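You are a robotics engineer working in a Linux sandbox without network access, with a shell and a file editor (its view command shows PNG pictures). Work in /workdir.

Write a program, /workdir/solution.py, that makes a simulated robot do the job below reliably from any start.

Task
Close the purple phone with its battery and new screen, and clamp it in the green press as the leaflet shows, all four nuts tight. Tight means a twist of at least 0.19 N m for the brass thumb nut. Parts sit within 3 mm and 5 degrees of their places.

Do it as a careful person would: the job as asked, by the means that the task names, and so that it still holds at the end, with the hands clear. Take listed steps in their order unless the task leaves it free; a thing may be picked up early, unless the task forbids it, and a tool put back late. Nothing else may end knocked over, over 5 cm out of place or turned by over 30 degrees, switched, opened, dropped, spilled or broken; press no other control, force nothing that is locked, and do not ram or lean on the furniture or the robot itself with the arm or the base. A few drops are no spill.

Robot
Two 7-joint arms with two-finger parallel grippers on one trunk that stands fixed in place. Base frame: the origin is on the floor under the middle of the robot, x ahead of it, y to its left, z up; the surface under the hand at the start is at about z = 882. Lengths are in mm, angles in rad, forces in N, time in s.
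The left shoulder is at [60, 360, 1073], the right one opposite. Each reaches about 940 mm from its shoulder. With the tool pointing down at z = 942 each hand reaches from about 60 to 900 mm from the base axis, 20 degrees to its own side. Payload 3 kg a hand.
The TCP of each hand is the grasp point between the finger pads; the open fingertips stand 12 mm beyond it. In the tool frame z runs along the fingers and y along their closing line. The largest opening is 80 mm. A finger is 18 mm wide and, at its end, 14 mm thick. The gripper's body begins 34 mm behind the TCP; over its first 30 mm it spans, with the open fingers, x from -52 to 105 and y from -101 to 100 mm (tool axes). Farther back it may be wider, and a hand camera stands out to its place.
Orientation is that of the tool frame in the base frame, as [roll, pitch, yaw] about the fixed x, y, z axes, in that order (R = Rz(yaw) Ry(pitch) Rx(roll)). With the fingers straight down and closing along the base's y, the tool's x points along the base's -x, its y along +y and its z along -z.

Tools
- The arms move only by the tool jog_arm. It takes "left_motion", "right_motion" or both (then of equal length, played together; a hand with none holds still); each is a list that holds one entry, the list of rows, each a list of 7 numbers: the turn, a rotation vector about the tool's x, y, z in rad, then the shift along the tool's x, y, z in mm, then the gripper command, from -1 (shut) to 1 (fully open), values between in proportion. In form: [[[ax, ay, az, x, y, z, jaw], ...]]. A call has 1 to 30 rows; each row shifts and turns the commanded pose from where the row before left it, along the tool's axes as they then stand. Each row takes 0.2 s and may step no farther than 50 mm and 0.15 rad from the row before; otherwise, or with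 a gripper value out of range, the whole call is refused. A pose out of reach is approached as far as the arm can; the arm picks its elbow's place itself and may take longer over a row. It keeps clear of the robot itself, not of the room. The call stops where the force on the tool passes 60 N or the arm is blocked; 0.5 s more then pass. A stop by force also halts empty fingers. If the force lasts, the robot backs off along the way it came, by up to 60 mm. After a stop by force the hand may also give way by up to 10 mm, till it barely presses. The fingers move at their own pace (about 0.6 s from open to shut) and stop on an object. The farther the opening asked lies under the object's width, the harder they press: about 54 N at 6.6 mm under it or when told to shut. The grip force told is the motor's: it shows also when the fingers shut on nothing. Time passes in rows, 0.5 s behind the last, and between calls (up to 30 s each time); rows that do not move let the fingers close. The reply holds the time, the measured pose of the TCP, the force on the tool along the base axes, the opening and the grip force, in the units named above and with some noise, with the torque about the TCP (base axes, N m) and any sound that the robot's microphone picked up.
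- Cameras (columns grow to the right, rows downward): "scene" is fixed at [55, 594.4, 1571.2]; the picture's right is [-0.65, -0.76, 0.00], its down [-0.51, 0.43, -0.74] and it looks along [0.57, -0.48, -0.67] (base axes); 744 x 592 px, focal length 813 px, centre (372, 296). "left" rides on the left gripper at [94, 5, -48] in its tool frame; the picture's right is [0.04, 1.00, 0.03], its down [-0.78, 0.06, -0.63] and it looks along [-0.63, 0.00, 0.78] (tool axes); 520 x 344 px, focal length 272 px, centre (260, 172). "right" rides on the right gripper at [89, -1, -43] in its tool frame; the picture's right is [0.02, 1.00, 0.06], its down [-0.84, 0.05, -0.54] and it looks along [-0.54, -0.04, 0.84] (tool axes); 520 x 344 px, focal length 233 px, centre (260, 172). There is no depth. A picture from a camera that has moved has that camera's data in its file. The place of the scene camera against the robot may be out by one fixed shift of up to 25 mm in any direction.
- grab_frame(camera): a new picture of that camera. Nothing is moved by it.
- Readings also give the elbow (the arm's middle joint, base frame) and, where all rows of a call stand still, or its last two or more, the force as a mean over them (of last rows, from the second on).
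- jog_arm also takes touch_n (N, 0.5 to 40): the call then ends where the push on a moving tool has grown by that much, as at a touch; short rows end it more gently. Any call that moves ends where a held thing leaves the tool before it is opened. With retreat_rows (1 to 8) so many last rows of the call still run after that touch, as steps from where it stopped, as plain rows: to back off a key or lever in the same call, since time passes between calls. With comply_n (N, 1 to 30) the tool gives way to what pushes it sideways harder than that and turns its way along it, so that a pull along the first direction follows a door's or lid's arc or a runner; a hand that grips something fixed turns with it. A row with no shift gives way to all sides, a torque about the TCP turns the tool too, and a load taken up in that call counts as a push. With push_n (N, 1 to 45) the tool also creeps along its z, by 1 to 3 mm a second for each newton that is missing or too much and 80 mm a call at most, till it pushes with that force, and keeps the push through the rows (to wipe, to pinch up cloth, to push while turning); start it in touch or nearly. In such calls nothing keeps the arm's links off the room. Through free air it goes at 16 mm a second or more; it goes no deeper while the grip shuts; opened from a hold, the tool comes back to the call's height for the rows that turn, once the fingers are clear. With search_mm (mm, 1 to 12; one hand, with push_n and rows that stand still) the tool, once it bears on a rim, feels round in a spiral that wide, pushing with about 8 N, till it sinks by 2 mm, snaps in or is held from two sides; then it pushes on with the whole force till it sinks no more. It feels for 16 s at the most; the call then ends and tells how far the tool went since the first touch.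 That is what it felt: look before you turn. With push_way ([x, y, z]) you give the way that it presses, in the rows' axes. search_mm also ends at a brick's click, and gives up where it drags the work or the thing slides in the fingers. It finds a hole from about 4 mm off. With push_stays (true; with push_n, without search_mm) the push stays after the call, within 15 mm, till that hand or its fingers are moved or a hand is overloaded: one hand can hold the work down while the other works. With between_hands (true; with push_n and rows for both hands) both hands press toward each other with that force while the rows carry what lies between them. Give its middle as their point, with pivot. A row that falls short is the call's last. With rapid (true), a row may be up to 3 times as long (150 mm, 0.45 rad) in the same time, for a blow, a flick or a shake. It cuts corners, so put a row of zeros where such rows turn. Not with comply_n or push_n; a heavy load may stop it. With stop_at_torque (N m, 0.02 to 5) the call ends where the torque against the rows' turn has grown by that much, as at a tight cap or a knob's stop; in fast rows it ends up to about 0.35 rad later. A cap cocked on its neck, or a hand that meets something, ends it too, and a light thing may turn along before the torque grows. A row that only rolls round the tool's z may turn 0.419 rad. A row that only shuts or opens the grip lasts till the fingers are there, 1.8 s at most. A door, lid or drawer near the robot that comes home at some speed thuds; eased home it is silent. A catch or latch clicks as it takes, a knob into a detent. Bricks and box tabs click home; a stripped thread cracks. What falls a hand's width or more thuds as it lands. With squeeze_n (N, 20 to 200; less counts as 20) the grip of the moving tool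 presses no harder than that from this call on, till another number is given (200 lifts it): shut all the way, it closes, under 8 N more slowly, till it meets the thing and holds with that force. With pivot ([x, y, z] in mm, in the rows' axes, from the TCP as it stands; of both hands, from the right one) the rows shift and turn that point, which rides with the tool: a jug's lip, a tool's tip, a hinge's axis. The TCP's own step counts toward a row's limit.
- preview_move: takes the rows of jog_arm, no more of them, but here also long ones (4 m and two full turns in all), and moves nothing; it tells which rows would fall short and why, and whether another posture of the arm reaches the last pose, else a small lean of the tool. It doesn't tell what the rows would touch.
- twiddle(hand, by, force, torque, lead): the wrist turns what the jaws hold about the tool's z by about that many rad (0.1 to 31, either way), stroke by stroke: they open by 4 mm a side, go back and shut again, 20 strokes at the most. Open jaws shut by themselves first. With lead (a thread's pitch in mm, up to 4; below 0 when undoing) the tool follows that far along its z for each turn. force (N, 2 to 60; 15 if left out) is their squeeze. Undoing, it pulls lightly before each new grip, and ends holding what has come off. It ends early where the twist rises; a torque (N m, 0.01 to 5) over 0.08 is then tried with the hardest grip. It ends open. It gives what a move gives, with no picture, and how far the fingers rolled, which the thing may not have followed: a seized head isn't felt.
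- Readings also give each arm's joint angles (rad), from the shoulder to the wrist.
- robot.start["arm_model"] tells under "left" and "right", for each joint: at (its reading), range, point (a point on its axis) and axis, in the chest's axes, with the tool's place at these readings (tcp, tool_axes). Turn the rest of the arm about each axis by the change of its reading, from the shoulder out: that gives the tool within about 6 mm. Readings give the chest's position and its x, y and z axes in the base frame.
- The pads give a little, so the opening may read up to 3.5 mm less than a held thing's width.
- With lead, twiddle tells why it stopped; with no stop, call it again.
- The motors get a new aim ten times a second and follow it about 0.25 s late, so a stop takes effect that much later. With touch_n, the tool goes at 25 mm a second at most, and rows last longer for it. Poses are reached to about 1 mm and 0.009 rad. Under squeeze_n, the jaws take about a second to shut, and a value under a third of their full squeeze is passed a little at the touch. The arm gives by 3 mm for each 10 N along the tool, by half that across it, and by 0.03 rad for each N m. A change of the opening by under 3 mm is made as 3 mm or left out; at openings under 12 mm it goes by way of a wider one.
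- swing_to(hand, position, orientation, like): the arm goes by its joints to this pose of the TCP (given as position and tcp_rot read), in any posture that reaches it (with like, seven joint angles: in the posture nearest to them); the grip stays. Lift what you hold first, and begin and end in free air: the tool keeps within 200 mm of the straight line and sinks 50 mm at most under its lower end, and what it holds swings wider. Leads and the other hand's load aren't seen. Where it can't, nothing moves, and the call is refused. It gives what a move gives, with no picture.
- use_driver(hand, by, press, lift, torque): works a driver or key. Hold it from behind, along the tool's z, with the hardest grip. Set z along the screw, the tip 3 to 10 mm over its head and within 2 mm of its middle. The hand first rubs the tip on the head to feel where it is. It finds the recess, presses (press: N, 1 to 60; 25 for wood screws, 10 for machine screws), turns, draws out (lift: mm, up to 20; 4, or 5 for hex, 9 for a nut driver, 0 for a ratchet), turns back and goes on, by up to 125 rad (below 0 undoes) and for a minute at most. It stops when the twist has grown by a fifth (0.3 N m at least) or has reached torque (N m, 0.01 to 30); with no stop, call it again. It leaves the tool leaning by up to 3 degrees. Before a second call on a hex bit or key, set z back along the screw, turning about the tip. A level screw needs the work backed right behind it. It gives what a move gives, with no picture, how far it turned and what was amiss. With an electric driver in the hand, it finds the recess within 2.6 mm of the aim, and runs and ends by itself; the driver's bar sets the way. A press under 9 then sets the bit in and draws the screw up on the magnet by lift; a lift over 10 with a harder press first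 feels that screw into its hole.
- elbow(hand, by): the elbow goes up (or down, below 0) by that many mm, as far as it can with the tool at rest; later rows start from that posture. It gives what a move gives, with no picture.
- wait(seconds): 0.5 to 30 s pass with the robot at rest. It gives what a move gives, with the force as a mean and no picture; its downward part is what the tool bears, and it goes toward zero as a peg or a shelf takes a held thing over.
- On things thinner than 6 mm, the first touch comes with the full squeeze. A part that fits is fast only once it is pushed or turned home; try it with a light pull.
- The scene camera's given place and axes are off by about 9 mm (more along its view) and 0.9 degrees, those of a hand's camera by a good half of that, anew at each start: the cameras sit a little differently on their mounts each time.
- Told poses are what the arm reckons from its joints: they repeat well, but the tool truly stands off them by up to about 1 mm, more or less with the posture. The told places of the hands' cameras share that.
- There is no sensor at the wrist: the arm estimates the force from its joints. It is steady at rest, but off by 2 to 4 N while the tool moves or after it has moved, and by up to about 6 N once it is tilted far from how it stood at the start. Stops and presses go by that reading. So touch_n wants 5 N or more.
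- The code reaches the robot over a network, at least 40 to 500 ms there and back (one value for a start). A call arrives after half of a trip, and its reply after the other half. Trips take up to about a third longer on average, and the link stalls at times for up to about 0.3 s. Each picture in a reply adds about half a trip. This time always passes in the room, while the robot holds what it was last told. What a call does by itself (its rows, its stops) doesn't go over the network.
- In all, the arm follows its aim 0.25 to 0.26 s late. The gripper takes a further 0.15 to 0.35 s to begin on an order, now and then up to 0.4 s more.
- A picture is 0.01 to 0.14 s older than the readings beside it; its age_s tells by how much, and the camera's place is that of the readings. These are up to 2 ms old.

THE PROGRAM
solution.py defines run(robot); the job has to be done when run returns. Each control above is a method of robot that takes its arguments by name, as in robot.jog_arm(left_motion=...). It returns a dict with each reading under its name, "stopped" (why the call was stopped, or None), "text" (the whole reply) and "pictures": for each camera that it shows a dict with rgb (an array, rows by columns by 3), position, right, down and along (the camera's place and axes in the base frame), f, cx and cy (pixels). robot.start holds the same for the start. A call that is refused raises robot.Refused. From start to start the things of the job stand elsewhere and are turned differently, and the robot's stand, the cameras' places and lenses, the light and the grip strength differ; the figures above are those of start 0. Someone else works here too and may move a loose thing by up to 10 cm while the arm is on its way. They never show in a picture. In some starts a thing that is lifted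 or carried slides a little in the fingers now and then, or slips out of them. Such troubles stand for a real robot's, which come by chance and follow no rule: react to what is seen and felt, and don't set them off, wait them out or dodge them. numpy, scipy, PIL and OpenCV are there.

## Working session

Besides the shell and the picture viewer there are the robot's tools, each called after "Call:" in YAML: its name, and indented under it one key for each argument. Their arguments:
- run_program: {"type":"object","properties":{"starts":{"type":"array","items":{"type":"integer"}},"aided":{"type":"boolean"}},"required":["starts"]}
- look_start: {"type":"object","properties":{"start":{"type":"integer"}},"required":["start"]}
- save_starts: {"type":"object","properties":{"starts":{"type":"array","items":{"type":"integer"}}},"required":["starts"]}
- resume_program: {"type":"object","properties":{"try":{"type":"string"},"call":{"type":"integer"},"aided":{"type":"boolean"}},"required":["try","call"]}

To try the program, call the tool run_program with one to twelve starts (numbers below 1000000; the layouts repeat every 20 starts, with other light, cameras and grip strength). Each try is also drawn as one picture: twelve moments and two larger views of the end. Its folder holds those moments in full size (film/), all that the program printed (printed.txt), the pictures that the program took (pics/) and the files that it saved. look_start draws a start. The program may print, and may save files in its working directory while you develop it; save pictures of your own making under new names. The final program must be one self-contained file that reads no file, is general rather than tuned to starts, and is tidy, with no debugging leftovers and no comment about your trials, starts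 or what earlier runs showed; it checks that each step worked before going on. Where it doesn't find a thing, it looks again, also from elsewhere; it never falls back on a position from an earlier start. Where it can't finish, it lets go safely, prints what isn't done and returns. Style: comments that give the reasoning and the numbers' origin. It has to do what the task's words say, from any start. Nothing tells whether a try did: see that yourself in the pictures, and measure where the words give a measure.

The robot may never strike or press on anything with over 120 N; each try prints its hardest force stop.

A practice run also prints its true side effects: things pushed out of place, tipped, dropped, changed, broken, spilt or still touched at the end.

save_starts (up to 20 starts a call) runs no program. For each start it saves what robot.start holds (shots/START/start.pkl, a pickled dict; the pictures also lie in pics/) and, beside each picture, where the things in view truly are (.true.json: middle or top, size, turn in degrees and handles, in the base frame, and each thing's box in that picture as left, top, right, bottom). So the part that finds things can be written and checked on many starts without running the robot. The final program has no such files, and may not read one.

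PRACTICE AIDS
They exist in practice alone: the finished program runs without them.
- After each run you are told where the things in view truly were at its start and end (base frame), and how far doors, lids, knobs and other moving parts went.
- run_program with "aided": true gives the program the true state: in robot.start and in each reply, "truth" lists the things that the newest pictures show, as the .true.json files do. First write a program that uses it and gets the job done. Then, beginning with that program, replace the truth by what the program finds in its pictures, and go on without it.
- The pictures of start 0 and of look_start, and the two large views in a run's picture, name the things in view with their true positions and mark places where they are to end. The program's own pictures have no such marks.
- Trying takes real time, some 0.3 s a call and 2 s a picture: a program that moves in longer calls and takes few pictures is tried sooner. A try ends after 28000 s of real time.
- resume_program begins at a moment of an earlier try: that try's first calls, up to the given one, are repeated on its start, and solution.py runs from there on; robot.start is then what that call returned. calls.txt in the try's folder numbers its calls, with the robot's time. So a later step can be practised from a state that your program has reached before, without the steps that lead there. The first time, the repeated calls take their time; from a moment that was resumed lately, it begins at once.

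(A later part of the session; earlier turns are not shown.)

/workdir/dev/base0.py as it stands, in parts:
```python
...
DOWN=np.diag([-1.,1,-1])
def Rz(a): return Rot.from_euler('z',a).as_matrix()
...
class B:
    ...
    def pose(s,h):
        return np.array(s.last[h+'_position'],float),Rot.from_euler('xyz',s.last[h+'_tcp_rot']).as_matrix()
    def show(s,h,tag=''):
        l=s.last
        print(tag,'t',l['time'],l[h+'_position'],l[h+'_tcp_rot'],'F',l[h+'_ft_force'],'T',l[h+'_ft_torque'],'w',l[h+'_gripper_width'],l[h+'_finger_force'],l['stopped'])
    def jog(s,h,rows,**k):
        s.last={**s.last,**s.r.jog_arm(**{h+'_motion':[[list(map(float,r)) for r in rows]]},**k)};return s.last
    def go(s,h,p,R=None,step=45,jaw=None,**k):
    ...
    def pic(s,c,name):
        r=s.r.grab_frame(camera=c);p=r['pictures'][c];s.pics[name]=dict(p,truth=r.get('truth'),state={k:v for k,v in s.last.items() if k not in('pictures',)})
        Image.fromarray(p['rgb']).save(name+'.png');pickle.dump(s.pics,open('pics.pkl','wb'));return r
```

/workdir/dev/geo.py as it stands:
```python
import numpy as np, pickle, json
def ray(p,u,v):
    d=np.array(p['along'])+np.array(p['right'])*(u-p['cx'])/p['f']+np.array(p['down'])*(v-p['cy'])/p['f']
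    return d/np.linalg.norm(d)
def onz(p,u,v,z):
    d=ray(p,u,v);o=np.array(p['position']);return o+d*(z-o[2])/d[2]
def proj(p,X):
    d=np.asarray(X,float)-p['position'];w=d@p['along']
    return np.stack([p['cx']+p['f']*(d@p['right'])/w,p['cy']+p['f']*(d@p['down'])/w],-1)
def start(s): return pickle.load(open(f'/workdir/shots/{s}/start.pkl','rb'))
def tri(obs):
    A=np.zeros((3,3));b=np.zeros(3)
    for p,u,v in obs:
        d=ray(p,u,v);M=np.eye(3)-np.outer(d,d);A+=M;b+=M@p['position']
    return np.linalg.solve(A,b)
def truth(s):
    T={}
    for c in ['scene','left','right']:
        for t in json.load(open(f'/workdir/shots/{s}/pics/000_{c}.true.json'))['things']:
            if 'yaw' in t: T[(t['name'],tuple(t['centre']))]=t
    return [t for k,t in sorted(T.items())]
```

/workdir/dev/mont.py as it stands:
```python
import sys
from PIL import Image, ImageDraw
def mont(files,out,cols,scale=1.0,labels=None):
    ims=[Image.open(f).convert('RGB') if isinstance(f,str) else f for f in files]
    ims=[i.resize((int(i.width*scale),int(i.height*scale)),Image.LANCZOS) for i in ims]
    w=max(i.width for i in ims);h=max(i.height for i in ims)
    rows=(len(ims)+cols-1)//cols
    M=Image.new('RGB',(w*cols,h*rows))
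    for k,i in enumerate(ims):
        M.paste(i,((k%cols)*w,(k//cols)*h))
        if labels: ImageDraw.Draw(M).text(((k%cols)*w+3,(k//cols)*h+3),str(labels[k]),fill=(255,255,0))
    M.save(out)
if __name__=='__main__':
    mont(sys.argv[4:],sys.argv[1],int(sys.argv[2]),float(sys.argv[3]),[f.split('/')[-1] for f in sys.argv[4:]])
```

View /workdir/tmp/b.png

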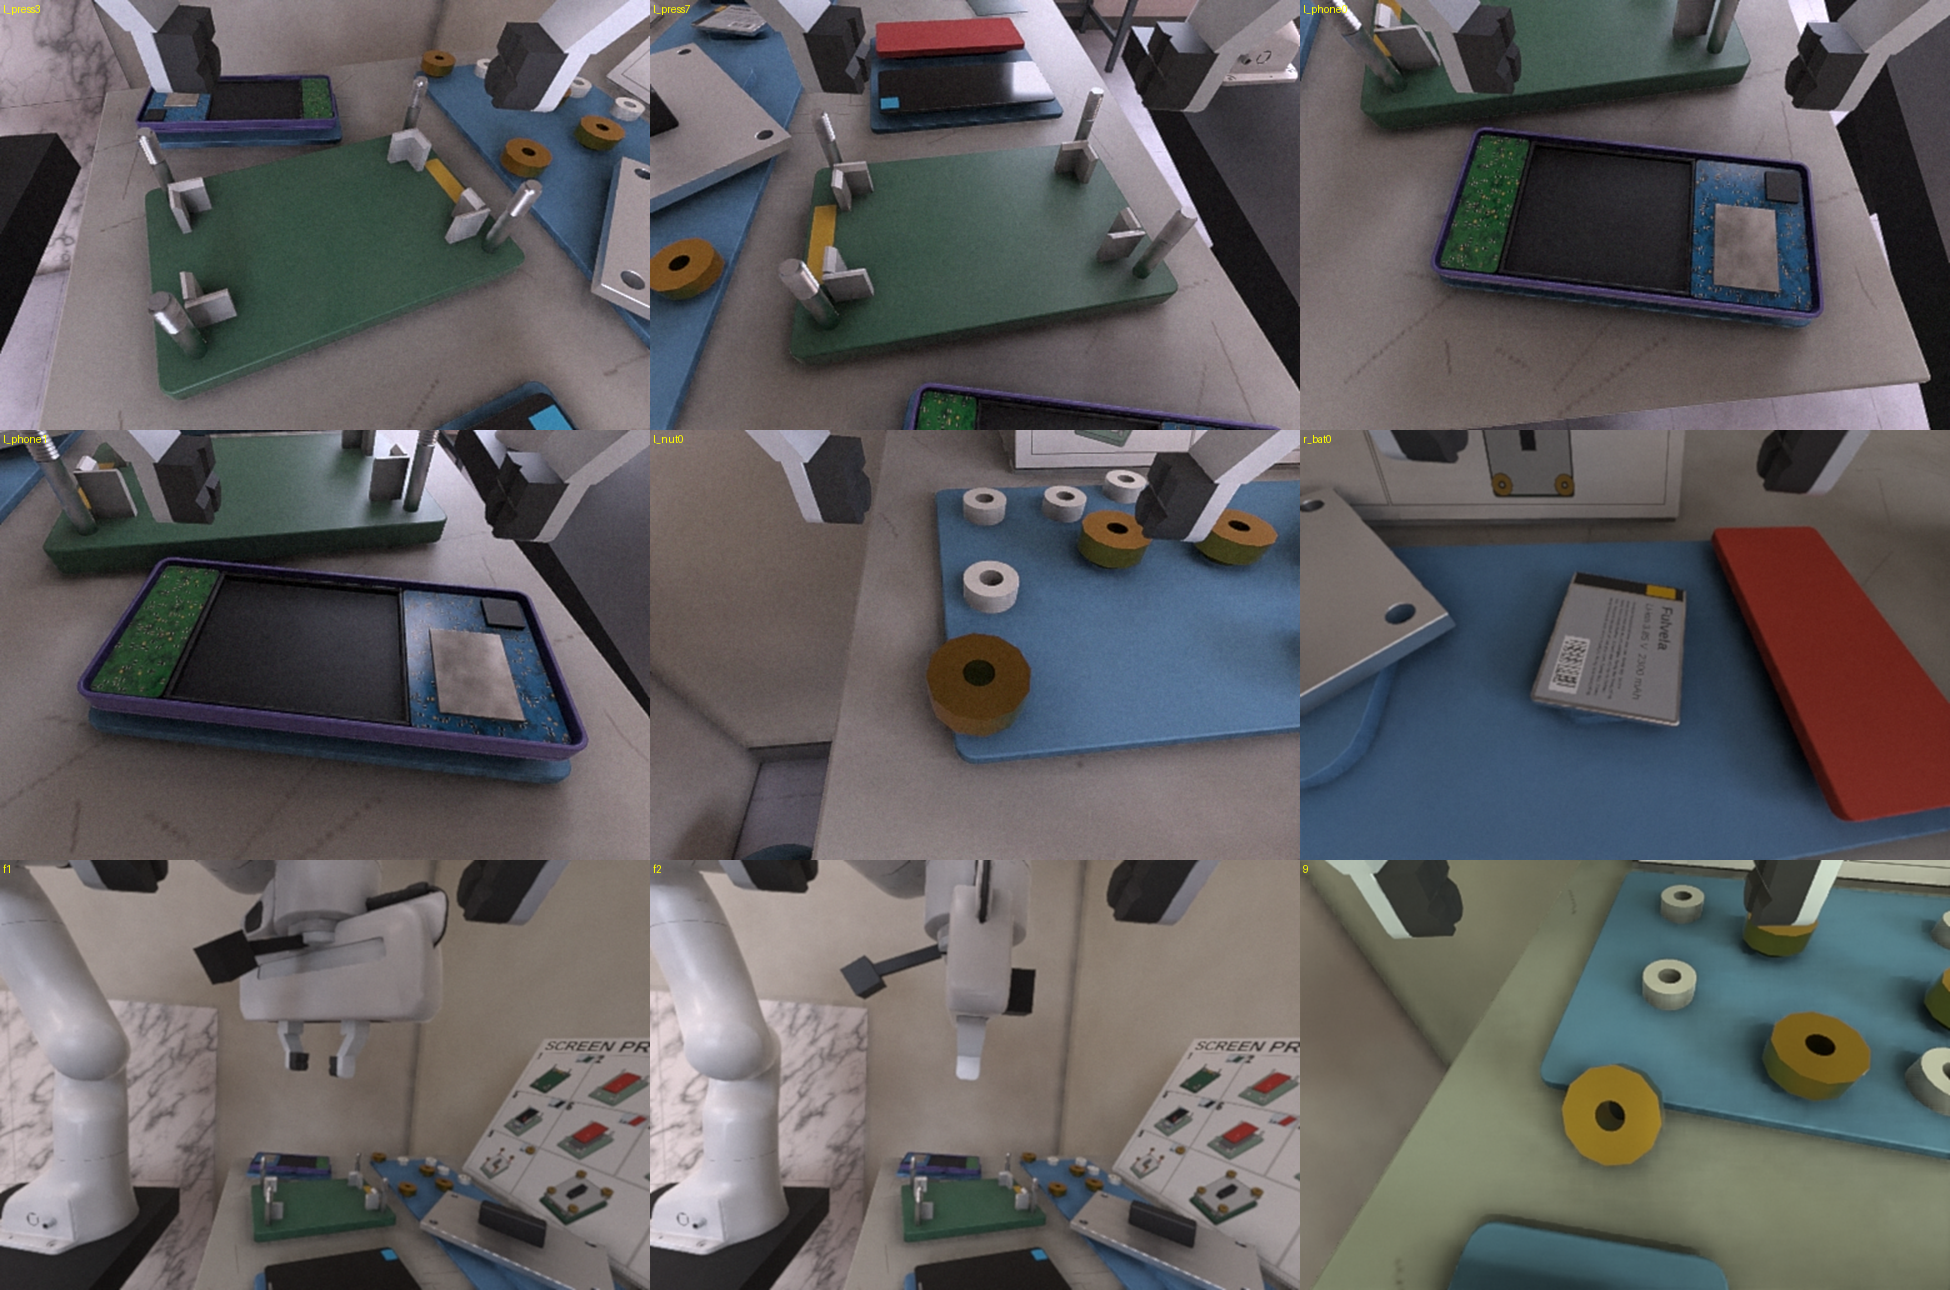

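```bash
cd /workdir; cat > dev/ba.py <<'E'
import numpy as np, pickle, cv2, sys
from scipy.spatial.transform import Rotation as Rot
from scipy.optimize import least_squares
P=pickle.load(open(sys.argv[1]+'/pics.pkl','rb'))
names=[k for k in P if k.startswith(sys.argv[2])]
sift=cv2.SIFT_create(contrastThreshold=0.015)
F={}
for n in names:
    g=cv2.cvtColor(P[n]['rgb'],cv2.COLOR_RGB2GRAY);m=np.full(g.shape,255,np.uint8);m[245:]=0
    k,d=sift.detectAndCompute(cv2.GaussianBlur(g,(0,0),.6),m);F[n]=(np.array([x.pt for x in k])-.25+.5,d)
def cam(n): p=P[n];return np.array(p['position']),np.stack([p['right'],p['down'],p['along']],1)
f0=P[names[0]]['f']
M=[]
for i,a in enumerate(names):
    for j,b in enumerate(names[:i]):
        if F[a][1] is None or F[b][1] is None: continue
        for m,n in cv2.BFMatcher().knnMatch(F[a][1],F[b][1],k=2):
            if m.distance<.75*n.distance: M.append((i,j,*F[a][0][m.queryIdx],*F[b][0][m.trainIdx]))
M=np.array(M);I=M[:,0].astype(int);J=M[:,1].astype(int)
C=np.array([cam(n)[0] for n in names]);R=np.array([cam(n)[1] for n in names])
def res(x,s):
    def ray(i,uv):
        q=(uv-[260+x[8],172+x[9]])/(f0*(1+x[6]));q=q*(1+x[7]*(q**2).sum(1))[:,None]
        d=np.c_[q,np.ones(len(q))]@Rot.from_rotvec(x[3:6]).as_matrix().T
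        d=np.einsum('nij,nj->ni',R[i],d);return C[i]+R[i]@x[:3],d/np.linalg.norm(d,axis=1)[:,None]
    o1,d1=ray(I[s],M[s,2:4]);o2,d2=ray(J[s],M[s,4:6])
    n=np.cross(d1,d2);nn=np.linalg.norm(n,axis=1)
    t1=(np.cross(o2-o1,d2)*n).sum(1)/nn**2
    return ((o2-o1)*n).sum(1)/nn,(o1+d1*t1[:,None]),t1
x=np.zeros(10);r,X,t=res(x,np.ones(len(M),bool));s=(abs(r)<15)&(abs(X[:,2]-905)<50)&(t<330)
print(len(M),s.sum())
for free in ([0,1,2,3,4,5],[0,1,2,3,4,5,7],[0,1,2,3,4,5,6,7],list(range(10))):
    def g(y): z=np.zeros(10);z[free]=y;return res(z,s)[0]
    y=np.zeros(len(free))
    for sc in(3,1,.3): y=least_squares(g,y,loss='cauchy',f_scale=sc,x_scale='jac').x
    print(np.round(y,4),np.median(abs(g(y))),(abs(g(y))<1).sum())
E
python3 dev/ba.py runs/005_start0 l_; python3 dev/ba.py runs/005_start9 l_;python3 dev/ba.py runs/005_start9 r_
```

```text
5190 1612
[ 2.1883e+00 -3.7250e-01  5.1760e+00 -3.9000e-03 -5.7000e-03  7.4000e-03] 0.4732271536575977 1096
[ 2.1813e+00 -4.1090e-01  5.2923e+00 -4.1000e-03 -5.7000e-03  7.5000e-03
  1.2000e-03] 0.4718642177716107 1096
[ 2.1812e+00 -4.0400e-01  5.1736e+00 -4.0000e-03 -5.7000e-03  7.4000e-03
  9.0000e-04  1.4000e-03] 0.4692934770944277 1096
[ 2.1571e+00 -4.1500e-01  5.1915e+00 -3.4000e-03 -6.1000e-03  7.3000e-03
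  8.0000e-04  1.2000e-03 -1.7450e-01 -2.0680e-01] 0.4758847075388343 1096
5760 2127
[-1.7671e+00 -2.1194e+00  4.7851e+00  2.0000e-03 -6.8000e-03 -1.5000e-03] 0.2918563204964628 1693
[-1.7661e+00 -2.0968e+00  4.6994e+00  2.1000e-03 -6.8000e-03 -1.5000e-03
 -1.0000e-03] 0.29086934762534533 1693
[-1.8050e+00 -2.0852e+00  4.4452e+00  2.3000e-03 -6.6000e-03 -1.4000e-03
  2.3000e-03 -7.0000e-04] 0.28906552869806945 1695
[-1.8354e+00 -2.0450e+00  4.3976e+00  1.7000e-03 -7.3000e-03 -1.5000e-03
  2.4000e-03 -4.0000e-04 -2.7280e-01  2.4790e-01] 0.2873765797106836 1695
1049 523
[ 1.6416e+00  2.4115e+00  5.2611e+00  1.9000e-03  3.2000e-03 -6.3000e-03] 0.3845827978924642 368
[ 1.6300e+00  2.3946e+00  5.2897e+00  1.8000e-03  3.3000e-03 -6.3000e-03
  3.0000e-04] 0.39132435657921777 368
[ 1.3632e+00  2.4968e+00  6.2320e+00  2.1000e-03  4.6000e-03 -5.8000e-03
 -7.8000e-03 -8.0000e-04] 0.3731152255363066 370
[ 1.5950e+00  2.4859e+00  6.5507e+00  1.5000e-03  7.9000e-03 -5.6000e-03
 -7.8000e-03  2.5000e-03  1.2916e+00  2.3130e-01] 0.3580779798175886 368
```

```bash
cd /workdir/runs/005_start9; python3 - <<'E'
import sys; sys.path.insert(0,'/workdir/dev')
from mont import mont
from geo import *
from PIL import Image
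from scipy.spatial.transform import Rotation as Rot
P=pickle.load(open('pics.pkl','rb'))
x=np.array([-1.767,-2.119,4.785,.002,-.0068,-.0015])
def fix(p):
    R=np.stack([p['right'],p['down'],p['along']],1);q=dict(p);q['position']=p['position']+R@x[:3];R=R@Rot.from_rotvec(x[3:]).as_matrix();q['right'],q['down'],q['along']=R.T;return q
s=170/176;R=Rot.from_euler('z',-14,degrees=True).as_matrix()
W=lambda *l:np.array([456,121,882])+R@np.array(l)*s
ims=[]
def crop(n,X,r=50):
    u,v=proj(fix(P[n]),X) if len(X)==3 else X
    ims.append(Image.fromarray(P[n]['rgb']).crop((int(u-r),int(v-r),int(u+r),int(v+r))).rotate(180).resize((600,600),Image.BICUBIC))
crop('l_press3',W(-70,-38,32),62);crop('l_press7',W(70,38,32),62);crop('l_press1',W(-70,38,32),55)
crop('l_phone1',W(68,36,32),55)
crop('l_j-0.3',(260,285),65);crop('l_j1',(380,285),60)
mont(ims,'/workdir/tmp/b.png',3,1)
E
```

```text
Traceback (most recent call last):
  File "<stdin>", line 18, in <module>
  File "<stdin>", line 15, in crop
KeyError: 'l_j-0.3'
```

View /workdir/tmp/b.png

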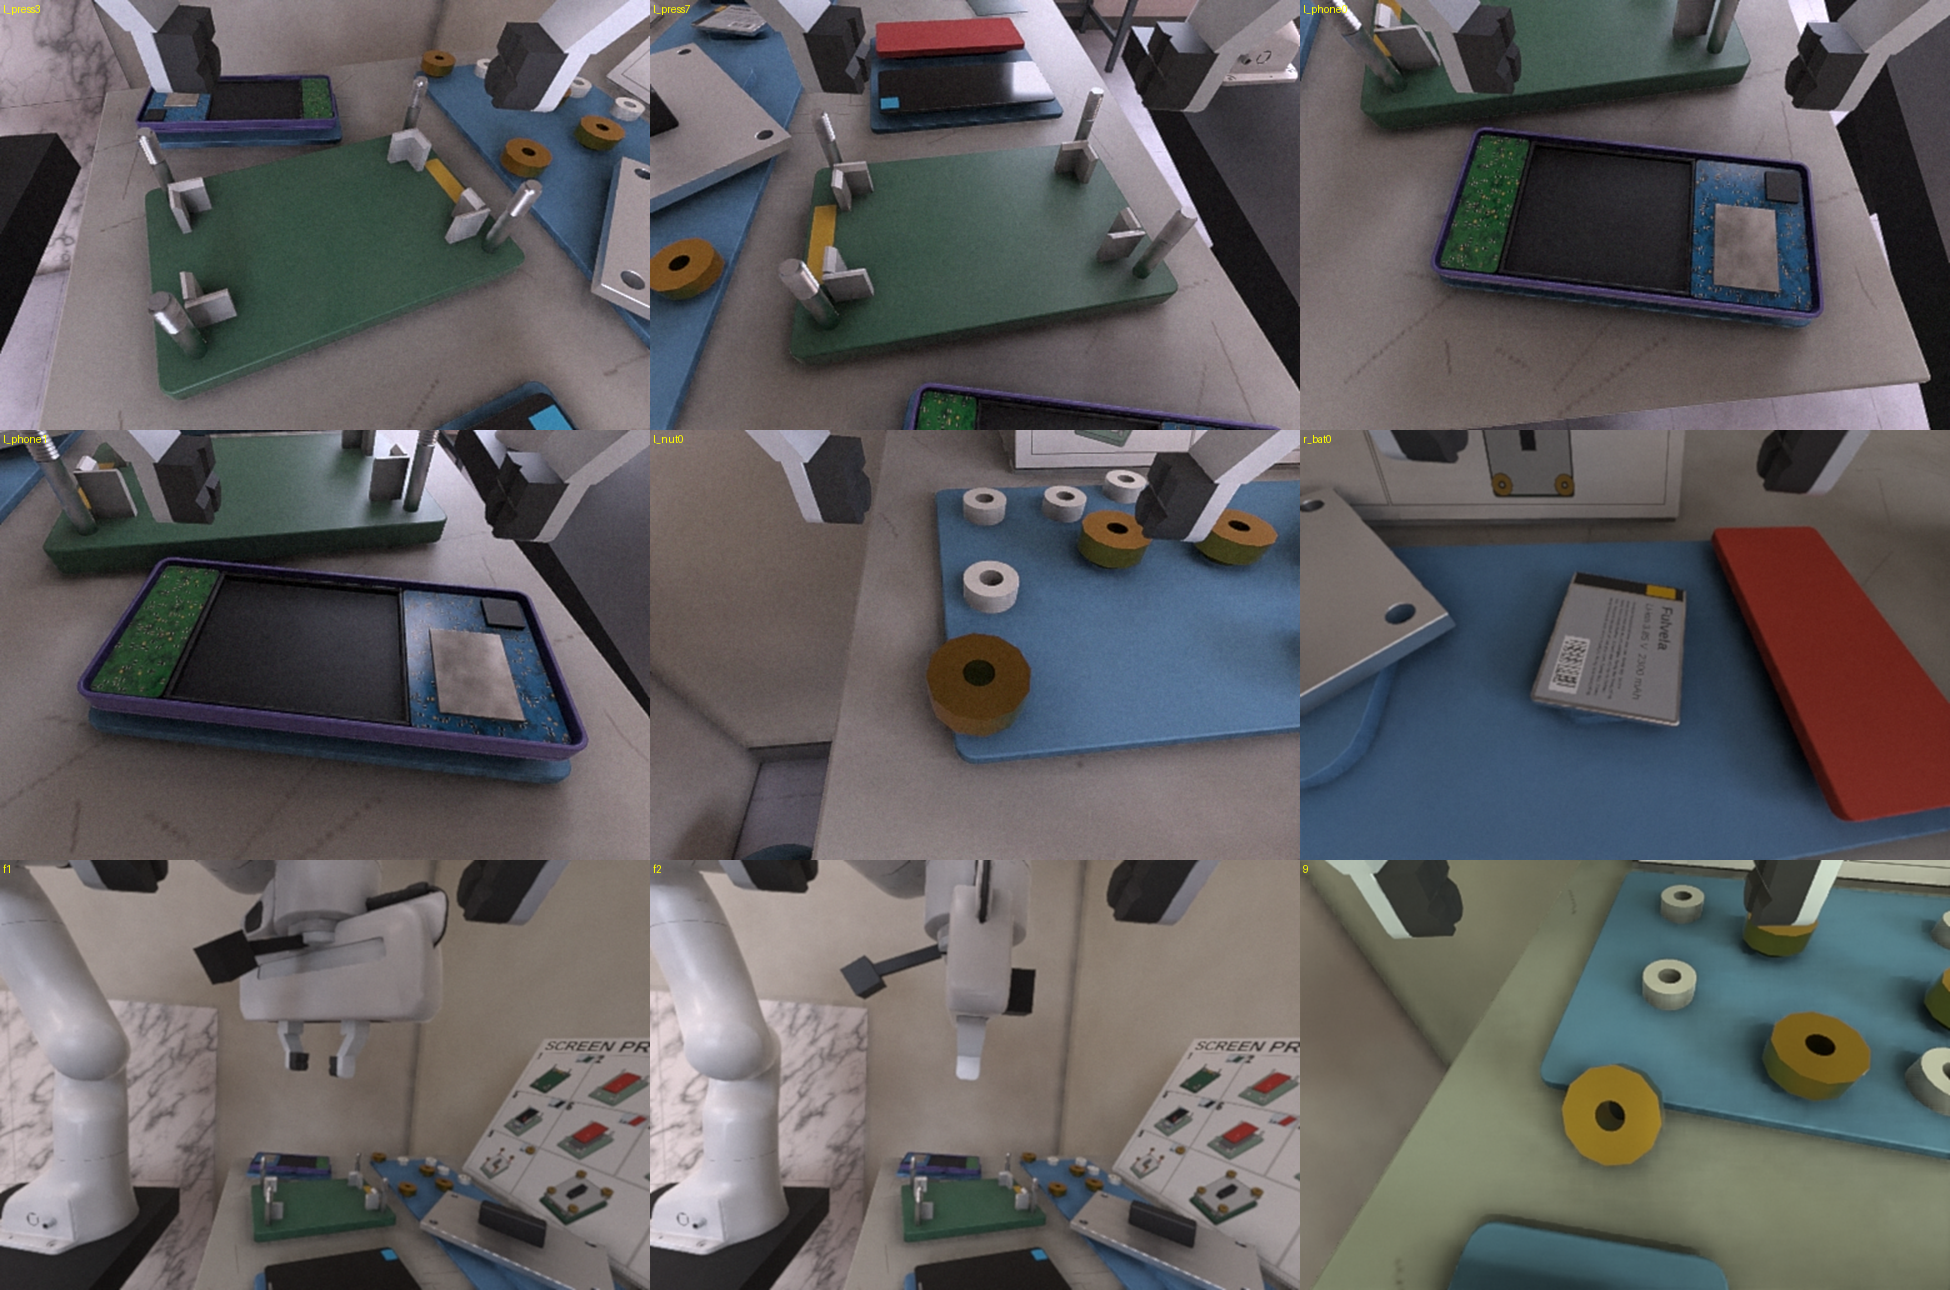

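```bash
cd /workdir/runs/005_start9; rm /workdir/tmp/b.png; python3 - <<'E'
import sys; sys.path.insert(0,'/workdir/dev')
from mont import mont
from geo import *
from PIL import Image
from scipy.spatial.transform import Rotation as Rot
P=pickle.load(open('pics.pkl','rb'))
x=np.array([-1.767,-2.119,4.785,.002,-.0068,-.0015])
def fix(p):
    R=np.stack([p['right'],p['down'],p['along']],1);q=dict(p);q['position']=p['position']+R@x[:3];R=R@Rot.from_rotvec(x[3:]).as_matrix();q['right'],q['down'],q['along']=R.T;return q
s=170/176;R=Rot.from_euler('z',-14,degrees=True).as_matrix()
W=lambda *l:np.array([456,121,882])+R@np.array(l)*s
ims=[]
def crop(n,X,r=50):
    u,v=proj(fix(P[n]),X) if len(X)==3 else X
    ims.append(Image.fromarray(P[n]['rgb']).crop((int(u-r),int(v-r),int(u+r),int(v+r))).rotate(180).resize((500,500),Image.BICUBIC))
crop('l_press3',W(-70,-38,32),62);crop('l_press7',W(70,38,32),62);crop('l_press1',W(-70,38,32),55)
crop('l_phone1',W(68,36,32),55)
crop('j-0.3',(260,285),65);crop('j1',(380,285),60)
mont(ims,'/workdir/tmp/b.png',3,1)
E
```

```text
(no output)
```

View /workdir/tmp/b.png

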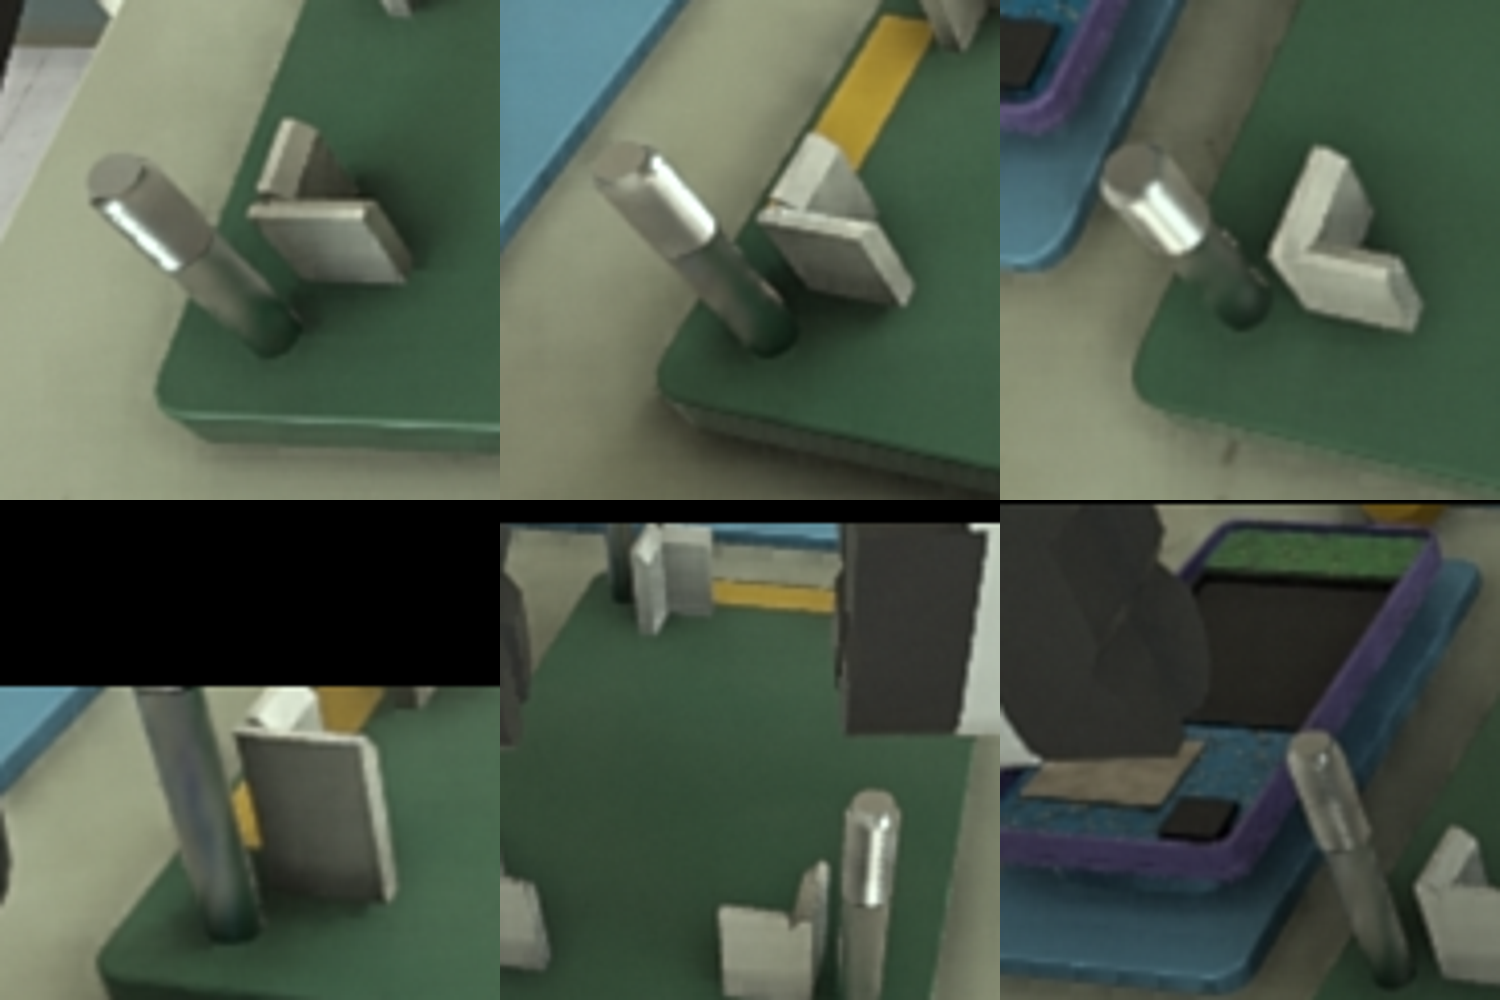

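```bash
cd /workdir; cat > dev/meas.py <<'E'
import sys; sys.path.insert(0,'/workdir/dev')
from mont import mont
from geo import *
import cv2
from PIL import Image, ImageDraw
from scipy.spatial.transform import Rotation as Rot
P=pickle.load(open('/workdir/runs/005_start9/pics.pkl','rb'))
X={'l':np.array([-1.767,-2.119,4.785,.002,-.0068,-.0015]),'r':np.array([1.64,2.41,5.26,.0019,.0032,-.0063])}
def fix(n):
    p=P[n];x=X[n[0]]
    R=np.stack([p['right'],p['down'],p['along']],1);q=dict(p);q['position']=p['position']+R@x[:3];R=R@Rot.from_rotvec(x[3:]).as_matrix();q['right'],q['down'],q['along']=R.T;return q
s=170/176
def ortho(n,c,yaw,z,hx,hy,k):
    R=Rot.from_euler('z',yaw,degrees=True).as_matrix()
    xs=np.arange(-hx*k,hx*k)/k;ys=-np.arange(-hy*k,hy*k)/k
    G=np.stack([*np.meshgrid(xs,ys),np.full((len(ys),len(xs)),z)],-1)*s@R.T+c
    uv=(proj(fix(n),G)-.5).astype(np.float32)
    im=Image.fromarray((255*(cv2.remap(P[n]['rgb'],uv[...,0],uv[...,1],cv2.INTER_CUBIC)/255)**.7).astype(np.uint8));d=ImageDraw.Draw(im)
    for x in range(-hx//10*10,hx,10):
        d.text(((x+hx)*k-5,0),str(x),fill='yellow')
        for y in range(-hy//10*10,hy,10):
            u,v=(x+hx)*k,(hy-y)*k;d.line([u-2,v,u+2,v],fill='red');d.line([u,v-2,u,v+2],fill='red');d.text((0,v-5),str(y),fill='yellow')
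    return im
if __name__=='__main__':
    a=[ortho('l_press8',[456,121,882],-14,14,95,60,5),ortho('l_phone4',[493,227,894],-10,5,79,40,6),ortho('r_screen4',[459,-24,894],-16,2,79,40,6),ortho('l_plate1',[642,-43,893],-107,6,95,60,5),ortho('r_bat1',[595,-171,893],-2,4,39,30,6),ortho('l_nut1',[620,149,886],0,14,20,20,9)]
    M=Image.new('RGB',(1900,1320));M.paste(a[0],(0,0));M.paste(a[3],(0,600));M.paste(a[1],(950,0));M.paste(a[2],(950,480));M.paste(a[4],(950,960));M.paste(a[5],(1450,960));M.save('/workdir/tmp/b.png')
E
rm -f tmp/b.png; python3 dev/meas.py
```

```text
(no output)
```

View /workdir/tmp/b.png

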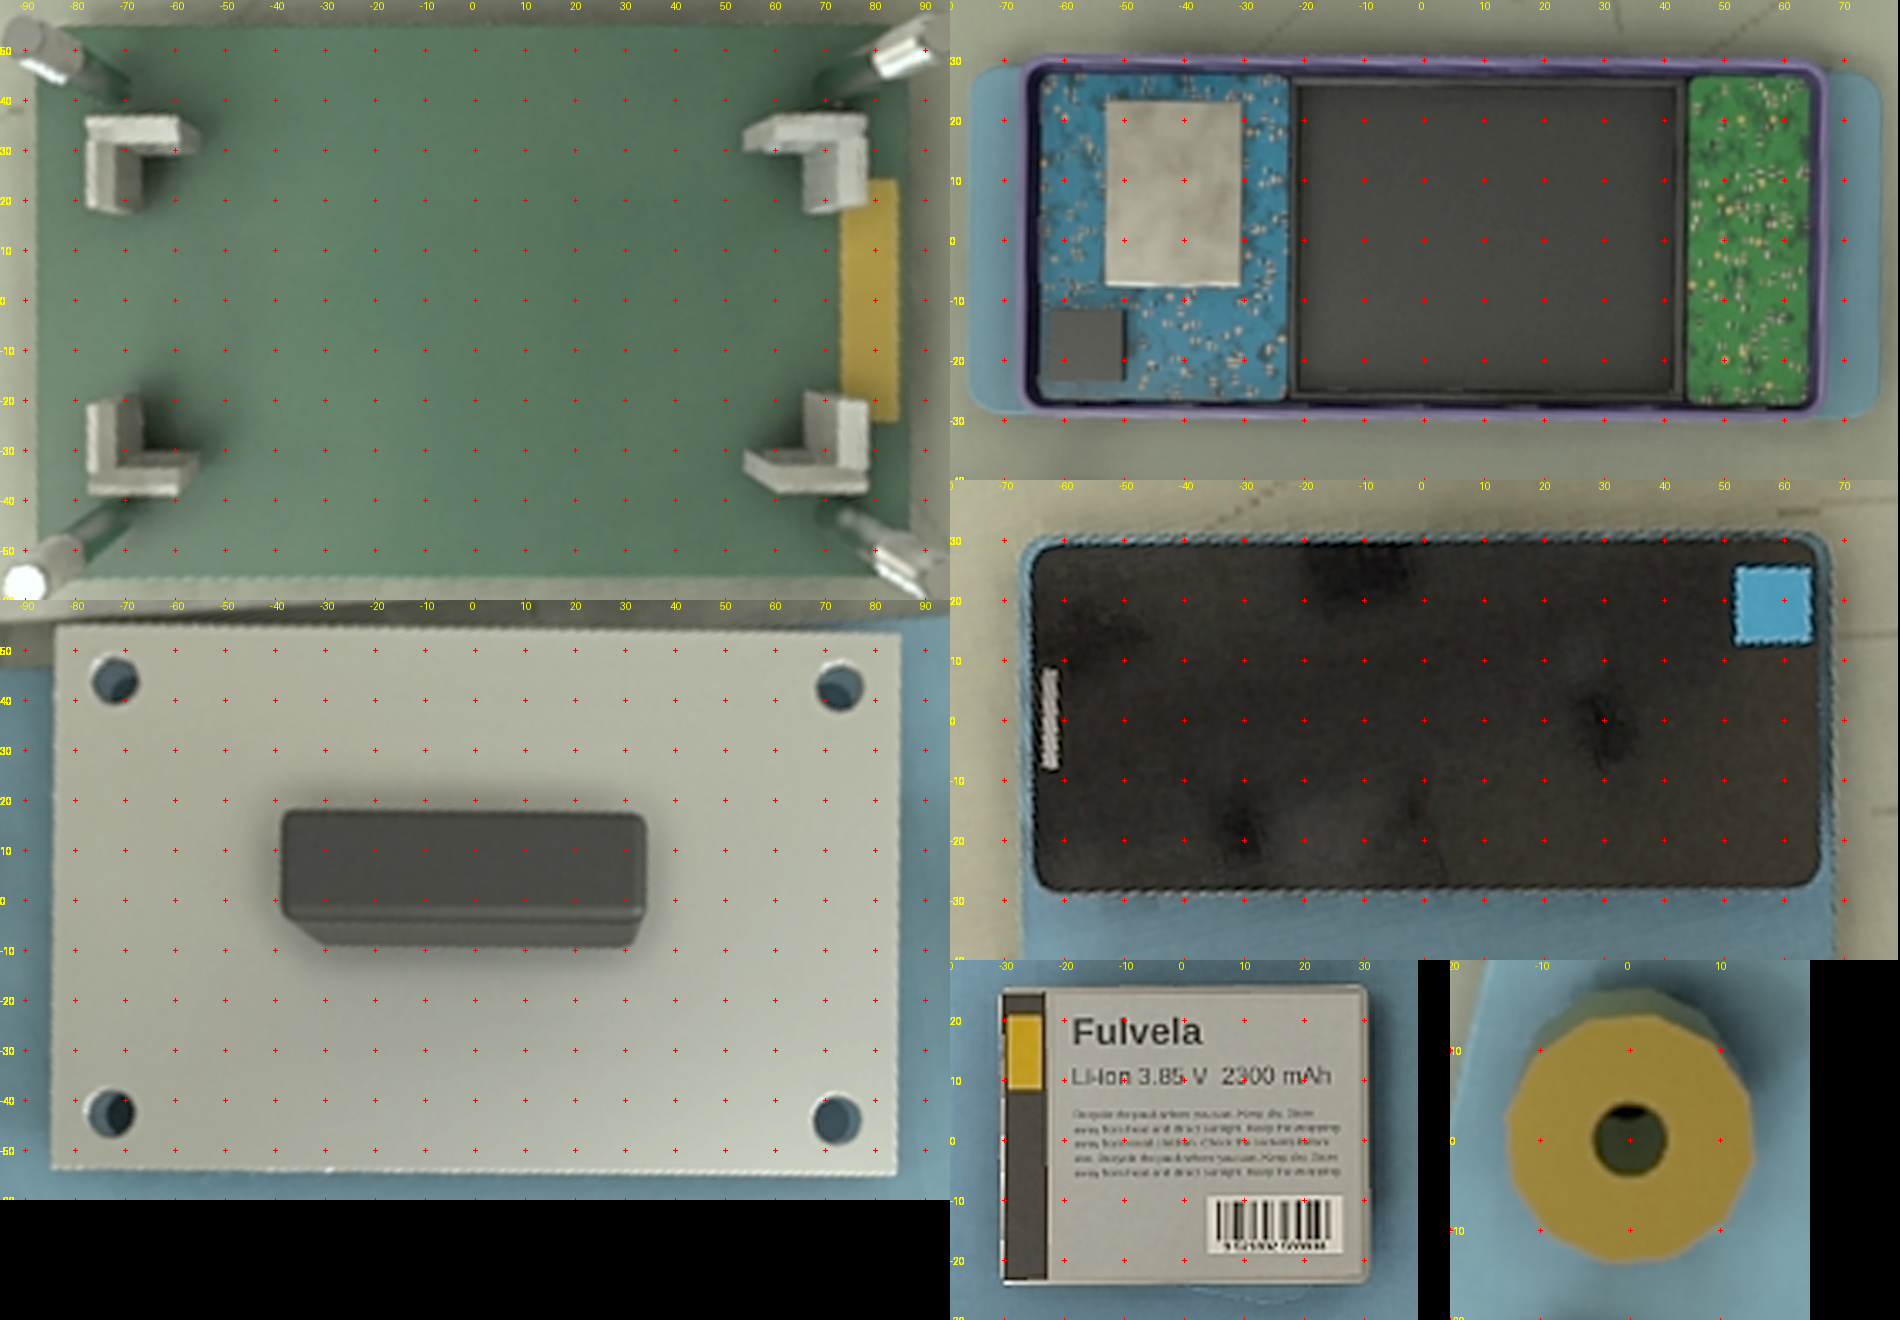

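```bash
cd /workdir; cat > dev/base1.py <<'E'
import builtins
_log=open('log.txt','w')
def print(*a): builtins.print(*a,file=_log,flush=True)
np.set_printoptions(precision=2,suppress=True,linewidth=200)
def settle(b,h,p,R,n=3):
    for i in range(n):
        p1,R1=b.pose(h)
        if np.linalg.norm(p1-p)<.25 and np.linalg.norm(Rot.from_matrix(R1@R.T).as_rotvec())<.0025: break
        b.go(h,p,R)
def jaw(b,h,w,**k):
    b.jaw[h]=w/40-1;b.jog(h,[[0,0,0,0,0,0,b.jaw[h]]],**k);b.show(h,'jaw')
def tr(r,n): return [t for t in r['truth'] if t['name'].endswith(n)]
def brief(r): print('TRUTH','; '.join(f"{t['name'].split()[-1]} {t['centre']} {t['yaw']} T{t['tilt']} {t['foot_top_z']}" for t in r['truth'] if 'yaw' in t and np.hypot(t['centre'][0]-PC[0],t['centre'][1]-PC[1])<100))
E
cat dev/base0.py dev/base1.py - > solution.py <<'E'
def run(robot):
    global PC
    b=B(robot);S=robot.start
    pr=tr(S,'press')[0];s=pr['size'][0]/176;z0=pr['foot_top_z'][0];PC=np.array(pr['centre']);py=np.radians(pr['yaw'])
    H=z0+125
    def move(h,t,name,wid,tip,loc,zs,yawp=None,drop=0,op=10,sq=20):
        c=np.array(t['centre']);y=np.radians(t['yaw']) if yawp is None else 0;y2=py
        if abs(y)>np.pi/2:
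            y-=np.sign(y)*np.pi
            if name=='bat':y2+=np.pi
        R=Rz(y)@DOWN
        b.go(h,[*c[:2],H],R,jaw=min(80,wid+op)/40-1);b.pic(h,name+'_high')
        g=np.array([*c[:2],t['foot_top_z'][0]+tip+12])
        b.go(h,g+[0,0,35],R);b.pic(h,name+'_over')
        b.go(h,g+[0,0,12],R);settle(b,h,g+[0,0,12],R)
        b.go(h,g,R,step=4,touch_n=8);settle(b,h,g,R)
        jaw(b,h,0,squeeze_n=sq);b.pic(h,name+'_grip')
        b.go(h,[*c[:2],H],R,step=25)
        q=PC+Rz(py)@np.array([*loc,0])*s;q[2]=z0+zs*s+tip+12
        R2=Rz(y2)@DOWN
        if y2-y>2:b.go(h,[*(c+q)[:2]/2,H],Rz((y+y2)/2)@DOWN,step=30)
        b.go(h,[*q[:2],H],R2,step=30);b.pic(h,name+'_held')
        hv=25 if not name.startswith('nut') else 10
        b.go(h,q+[0,0,hv],R2,step=25);settle(b,h,q+[0,0,hv],R2);b.pic(h,name+'_hover')
        b.go(h,q-[0,0,3],R2,step=2,touch_n=8);brief(b.pic(h,name+'_down'))
        if name.startswith('nut'):
            for k in range(4):
                r=robot.twiddle(hand=h,by=6.28 if k==0 else 31,force=15,torque=.25,lead=1.25);b.last=r;b.show(h,'tw');print(r['text'].split('chest axes')[1]);brief(b.pic(h,name+f'_tw{k}'))
                if r['stopped']:break
        jaw(b,h,wid+8)
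        b.go(h,q+[0,0,40],None,step=20);brief(b.pic(h,name+'_after'))
        b.go(h,[*q[:2],H],None)
        if y2-y>2:b.go(h,[*q[:2],H],Rz((y+y2)/2)@DOWN)
    pads=sorted(tr(S,'pad'),key=lambda t:t['centre'][0])
    b.go('left',[400,450,1150],DOWN)
    move('right',pads[0],'pad1',59*s,1,(0,0),14)
    b.go('right',[450,-250,1150],DOWN)
    move('left',tr(S,'phone')[0],'phone',59*s,1,(0,0),20)
    b.go('left',[400,450,1150],DOWN)
    move('right',tr(S,'battery')[0],'bat',50*s,1,(10.5,0),22)
    move('right',tr(S,'screen')[0],'screen',59*s,-1,(0,0),28)
    move('right',pads[1],'pad2',59*s,1,(0,0),30)
    move('right',tr(S,'plate')[0],'plate',18*s,10,(0,0),36,sq=200)
    b.go('right',[450,-250,1150],DOWN)
    for i,(n,w,tip,z) in enumerate([('spacer',20,1,42),('nut',28,2,60)]):
        L=sorted(tr(S,n),key=lambda t:t['centre'][0]-t['centre'][1]*.2)
        for k,loc in enumerate([(-72.4,43.2),(72.4,-43.2)]):
            move('left',L[k],n+str(k),w*s,tip,loc,z,yawp=0,op=8)
E
```

```text
(no output)
```

Call:
run_program:
  starts: [4]
  aided: true

```text
start 4: the program ran to its end; ended at 560 s after 296 calls; force stops 0; side effects: none; picture: runs/006_start4/film.png
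truly, at the start (base frame, mm): green screen press middle [381.0, 130.0, 903.0], turned 5.0 degrees; red press pad middle [426.0, -65.0, 891.0], turned 4.0 degrees; open purple phone middle [355.0, 271.0, 890.0], turned -2.0 degrees; pouch battery middle [607.0, -81.0, 889.0], turned 9.0 degrees; replacement screen middle [421.0, 23.0, 889.0], turned 4.0 degrees; red press pad middle [612.0, -167.0, 890.0], turned 4.0 degrees; pressure plate middle [598.0, 77.0, 903.0], turned 96.0 degrees; nylon spacer middle [626.0, 319.0, 884.0], turned 108.0 degrees; nylon spacer middle [620.0, 257.0, 884.0], turned -56.0 degrees; nylon spacer middle [631.0, 188.0, 884.0], turned 23.0 degrees; nylon spacer middle [598.0, 288.0, 884.0], turned -17.0 degrees; brass thumb nut middle [572.0, 253.0, 887.0], turned 105.0 degrees; brass thumb nut middle [543.0, -71.0, 887.0], turned -145.0 degrees; brass thumb nut middle [522.0, 275.0, 887.0], turned -46.0 degrees; brass thumb nut middle [540.0, 229.0, 887.0], turned 142.0 degrees; phone mat middle [355.0, 271.0, 881.0], turned -92.0 degrees
truly, at the end (base frame, mm): green screen press middle [381.0, 130.0, 903.0], turned 5.0 degrees; pressure plate middle [381.0, 131.0, 926.0], turned -175.0 degrees; nylon spacer middle [451.0, 95.0, 922.0], turned 112.0 degrees; nylon spacer middle [620.0, 257.0, 884.0], turned -56.0 degrees; nylon spacer middle [631.0, 188.0, 884.0], turned 23.0 degrees; brass thumb nut middle [572.0, 253.0, 887.0], turned 105.0 degrees; brass thumb nut middle [543.0, -71.0, 887.0], turned -145.0 degrees; brass thumb nut middle [310.0, 165.0, 930.0], turned -32.0 degrees; brass thumb nut middle [452.0, 95.0, 933.0], turned -117.0 degrees; screen mat middle [424.0, -20.0, 881.0], turned -86.0 degrees; press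 parts mat middle [596.0, 60.0, 881.0], turned -86.0 degrees; phone mat middle [355.0, 271.0, 881.0], turned -92.0 degrees; bath lid middle [581.0, -397.0, 989.0], turned to -0.0 degrees (shut 0.0, open 105.0); corroded circuit board middle [376.0, -170.0, 876.0], turned 107.0 degrees; corroded circuit board middle [353.0, -302.0, 876.0], turned 93.0 degrees; ultrasonic cleaning bath middle [556.0, -399.0, 930.0], turned -86.0 degrees
truly, parts that move: bath lid turns from 0 (shut) to 105 (open) degrees: -0 at the start, -0 to -0 on the way, -0 at the end
```

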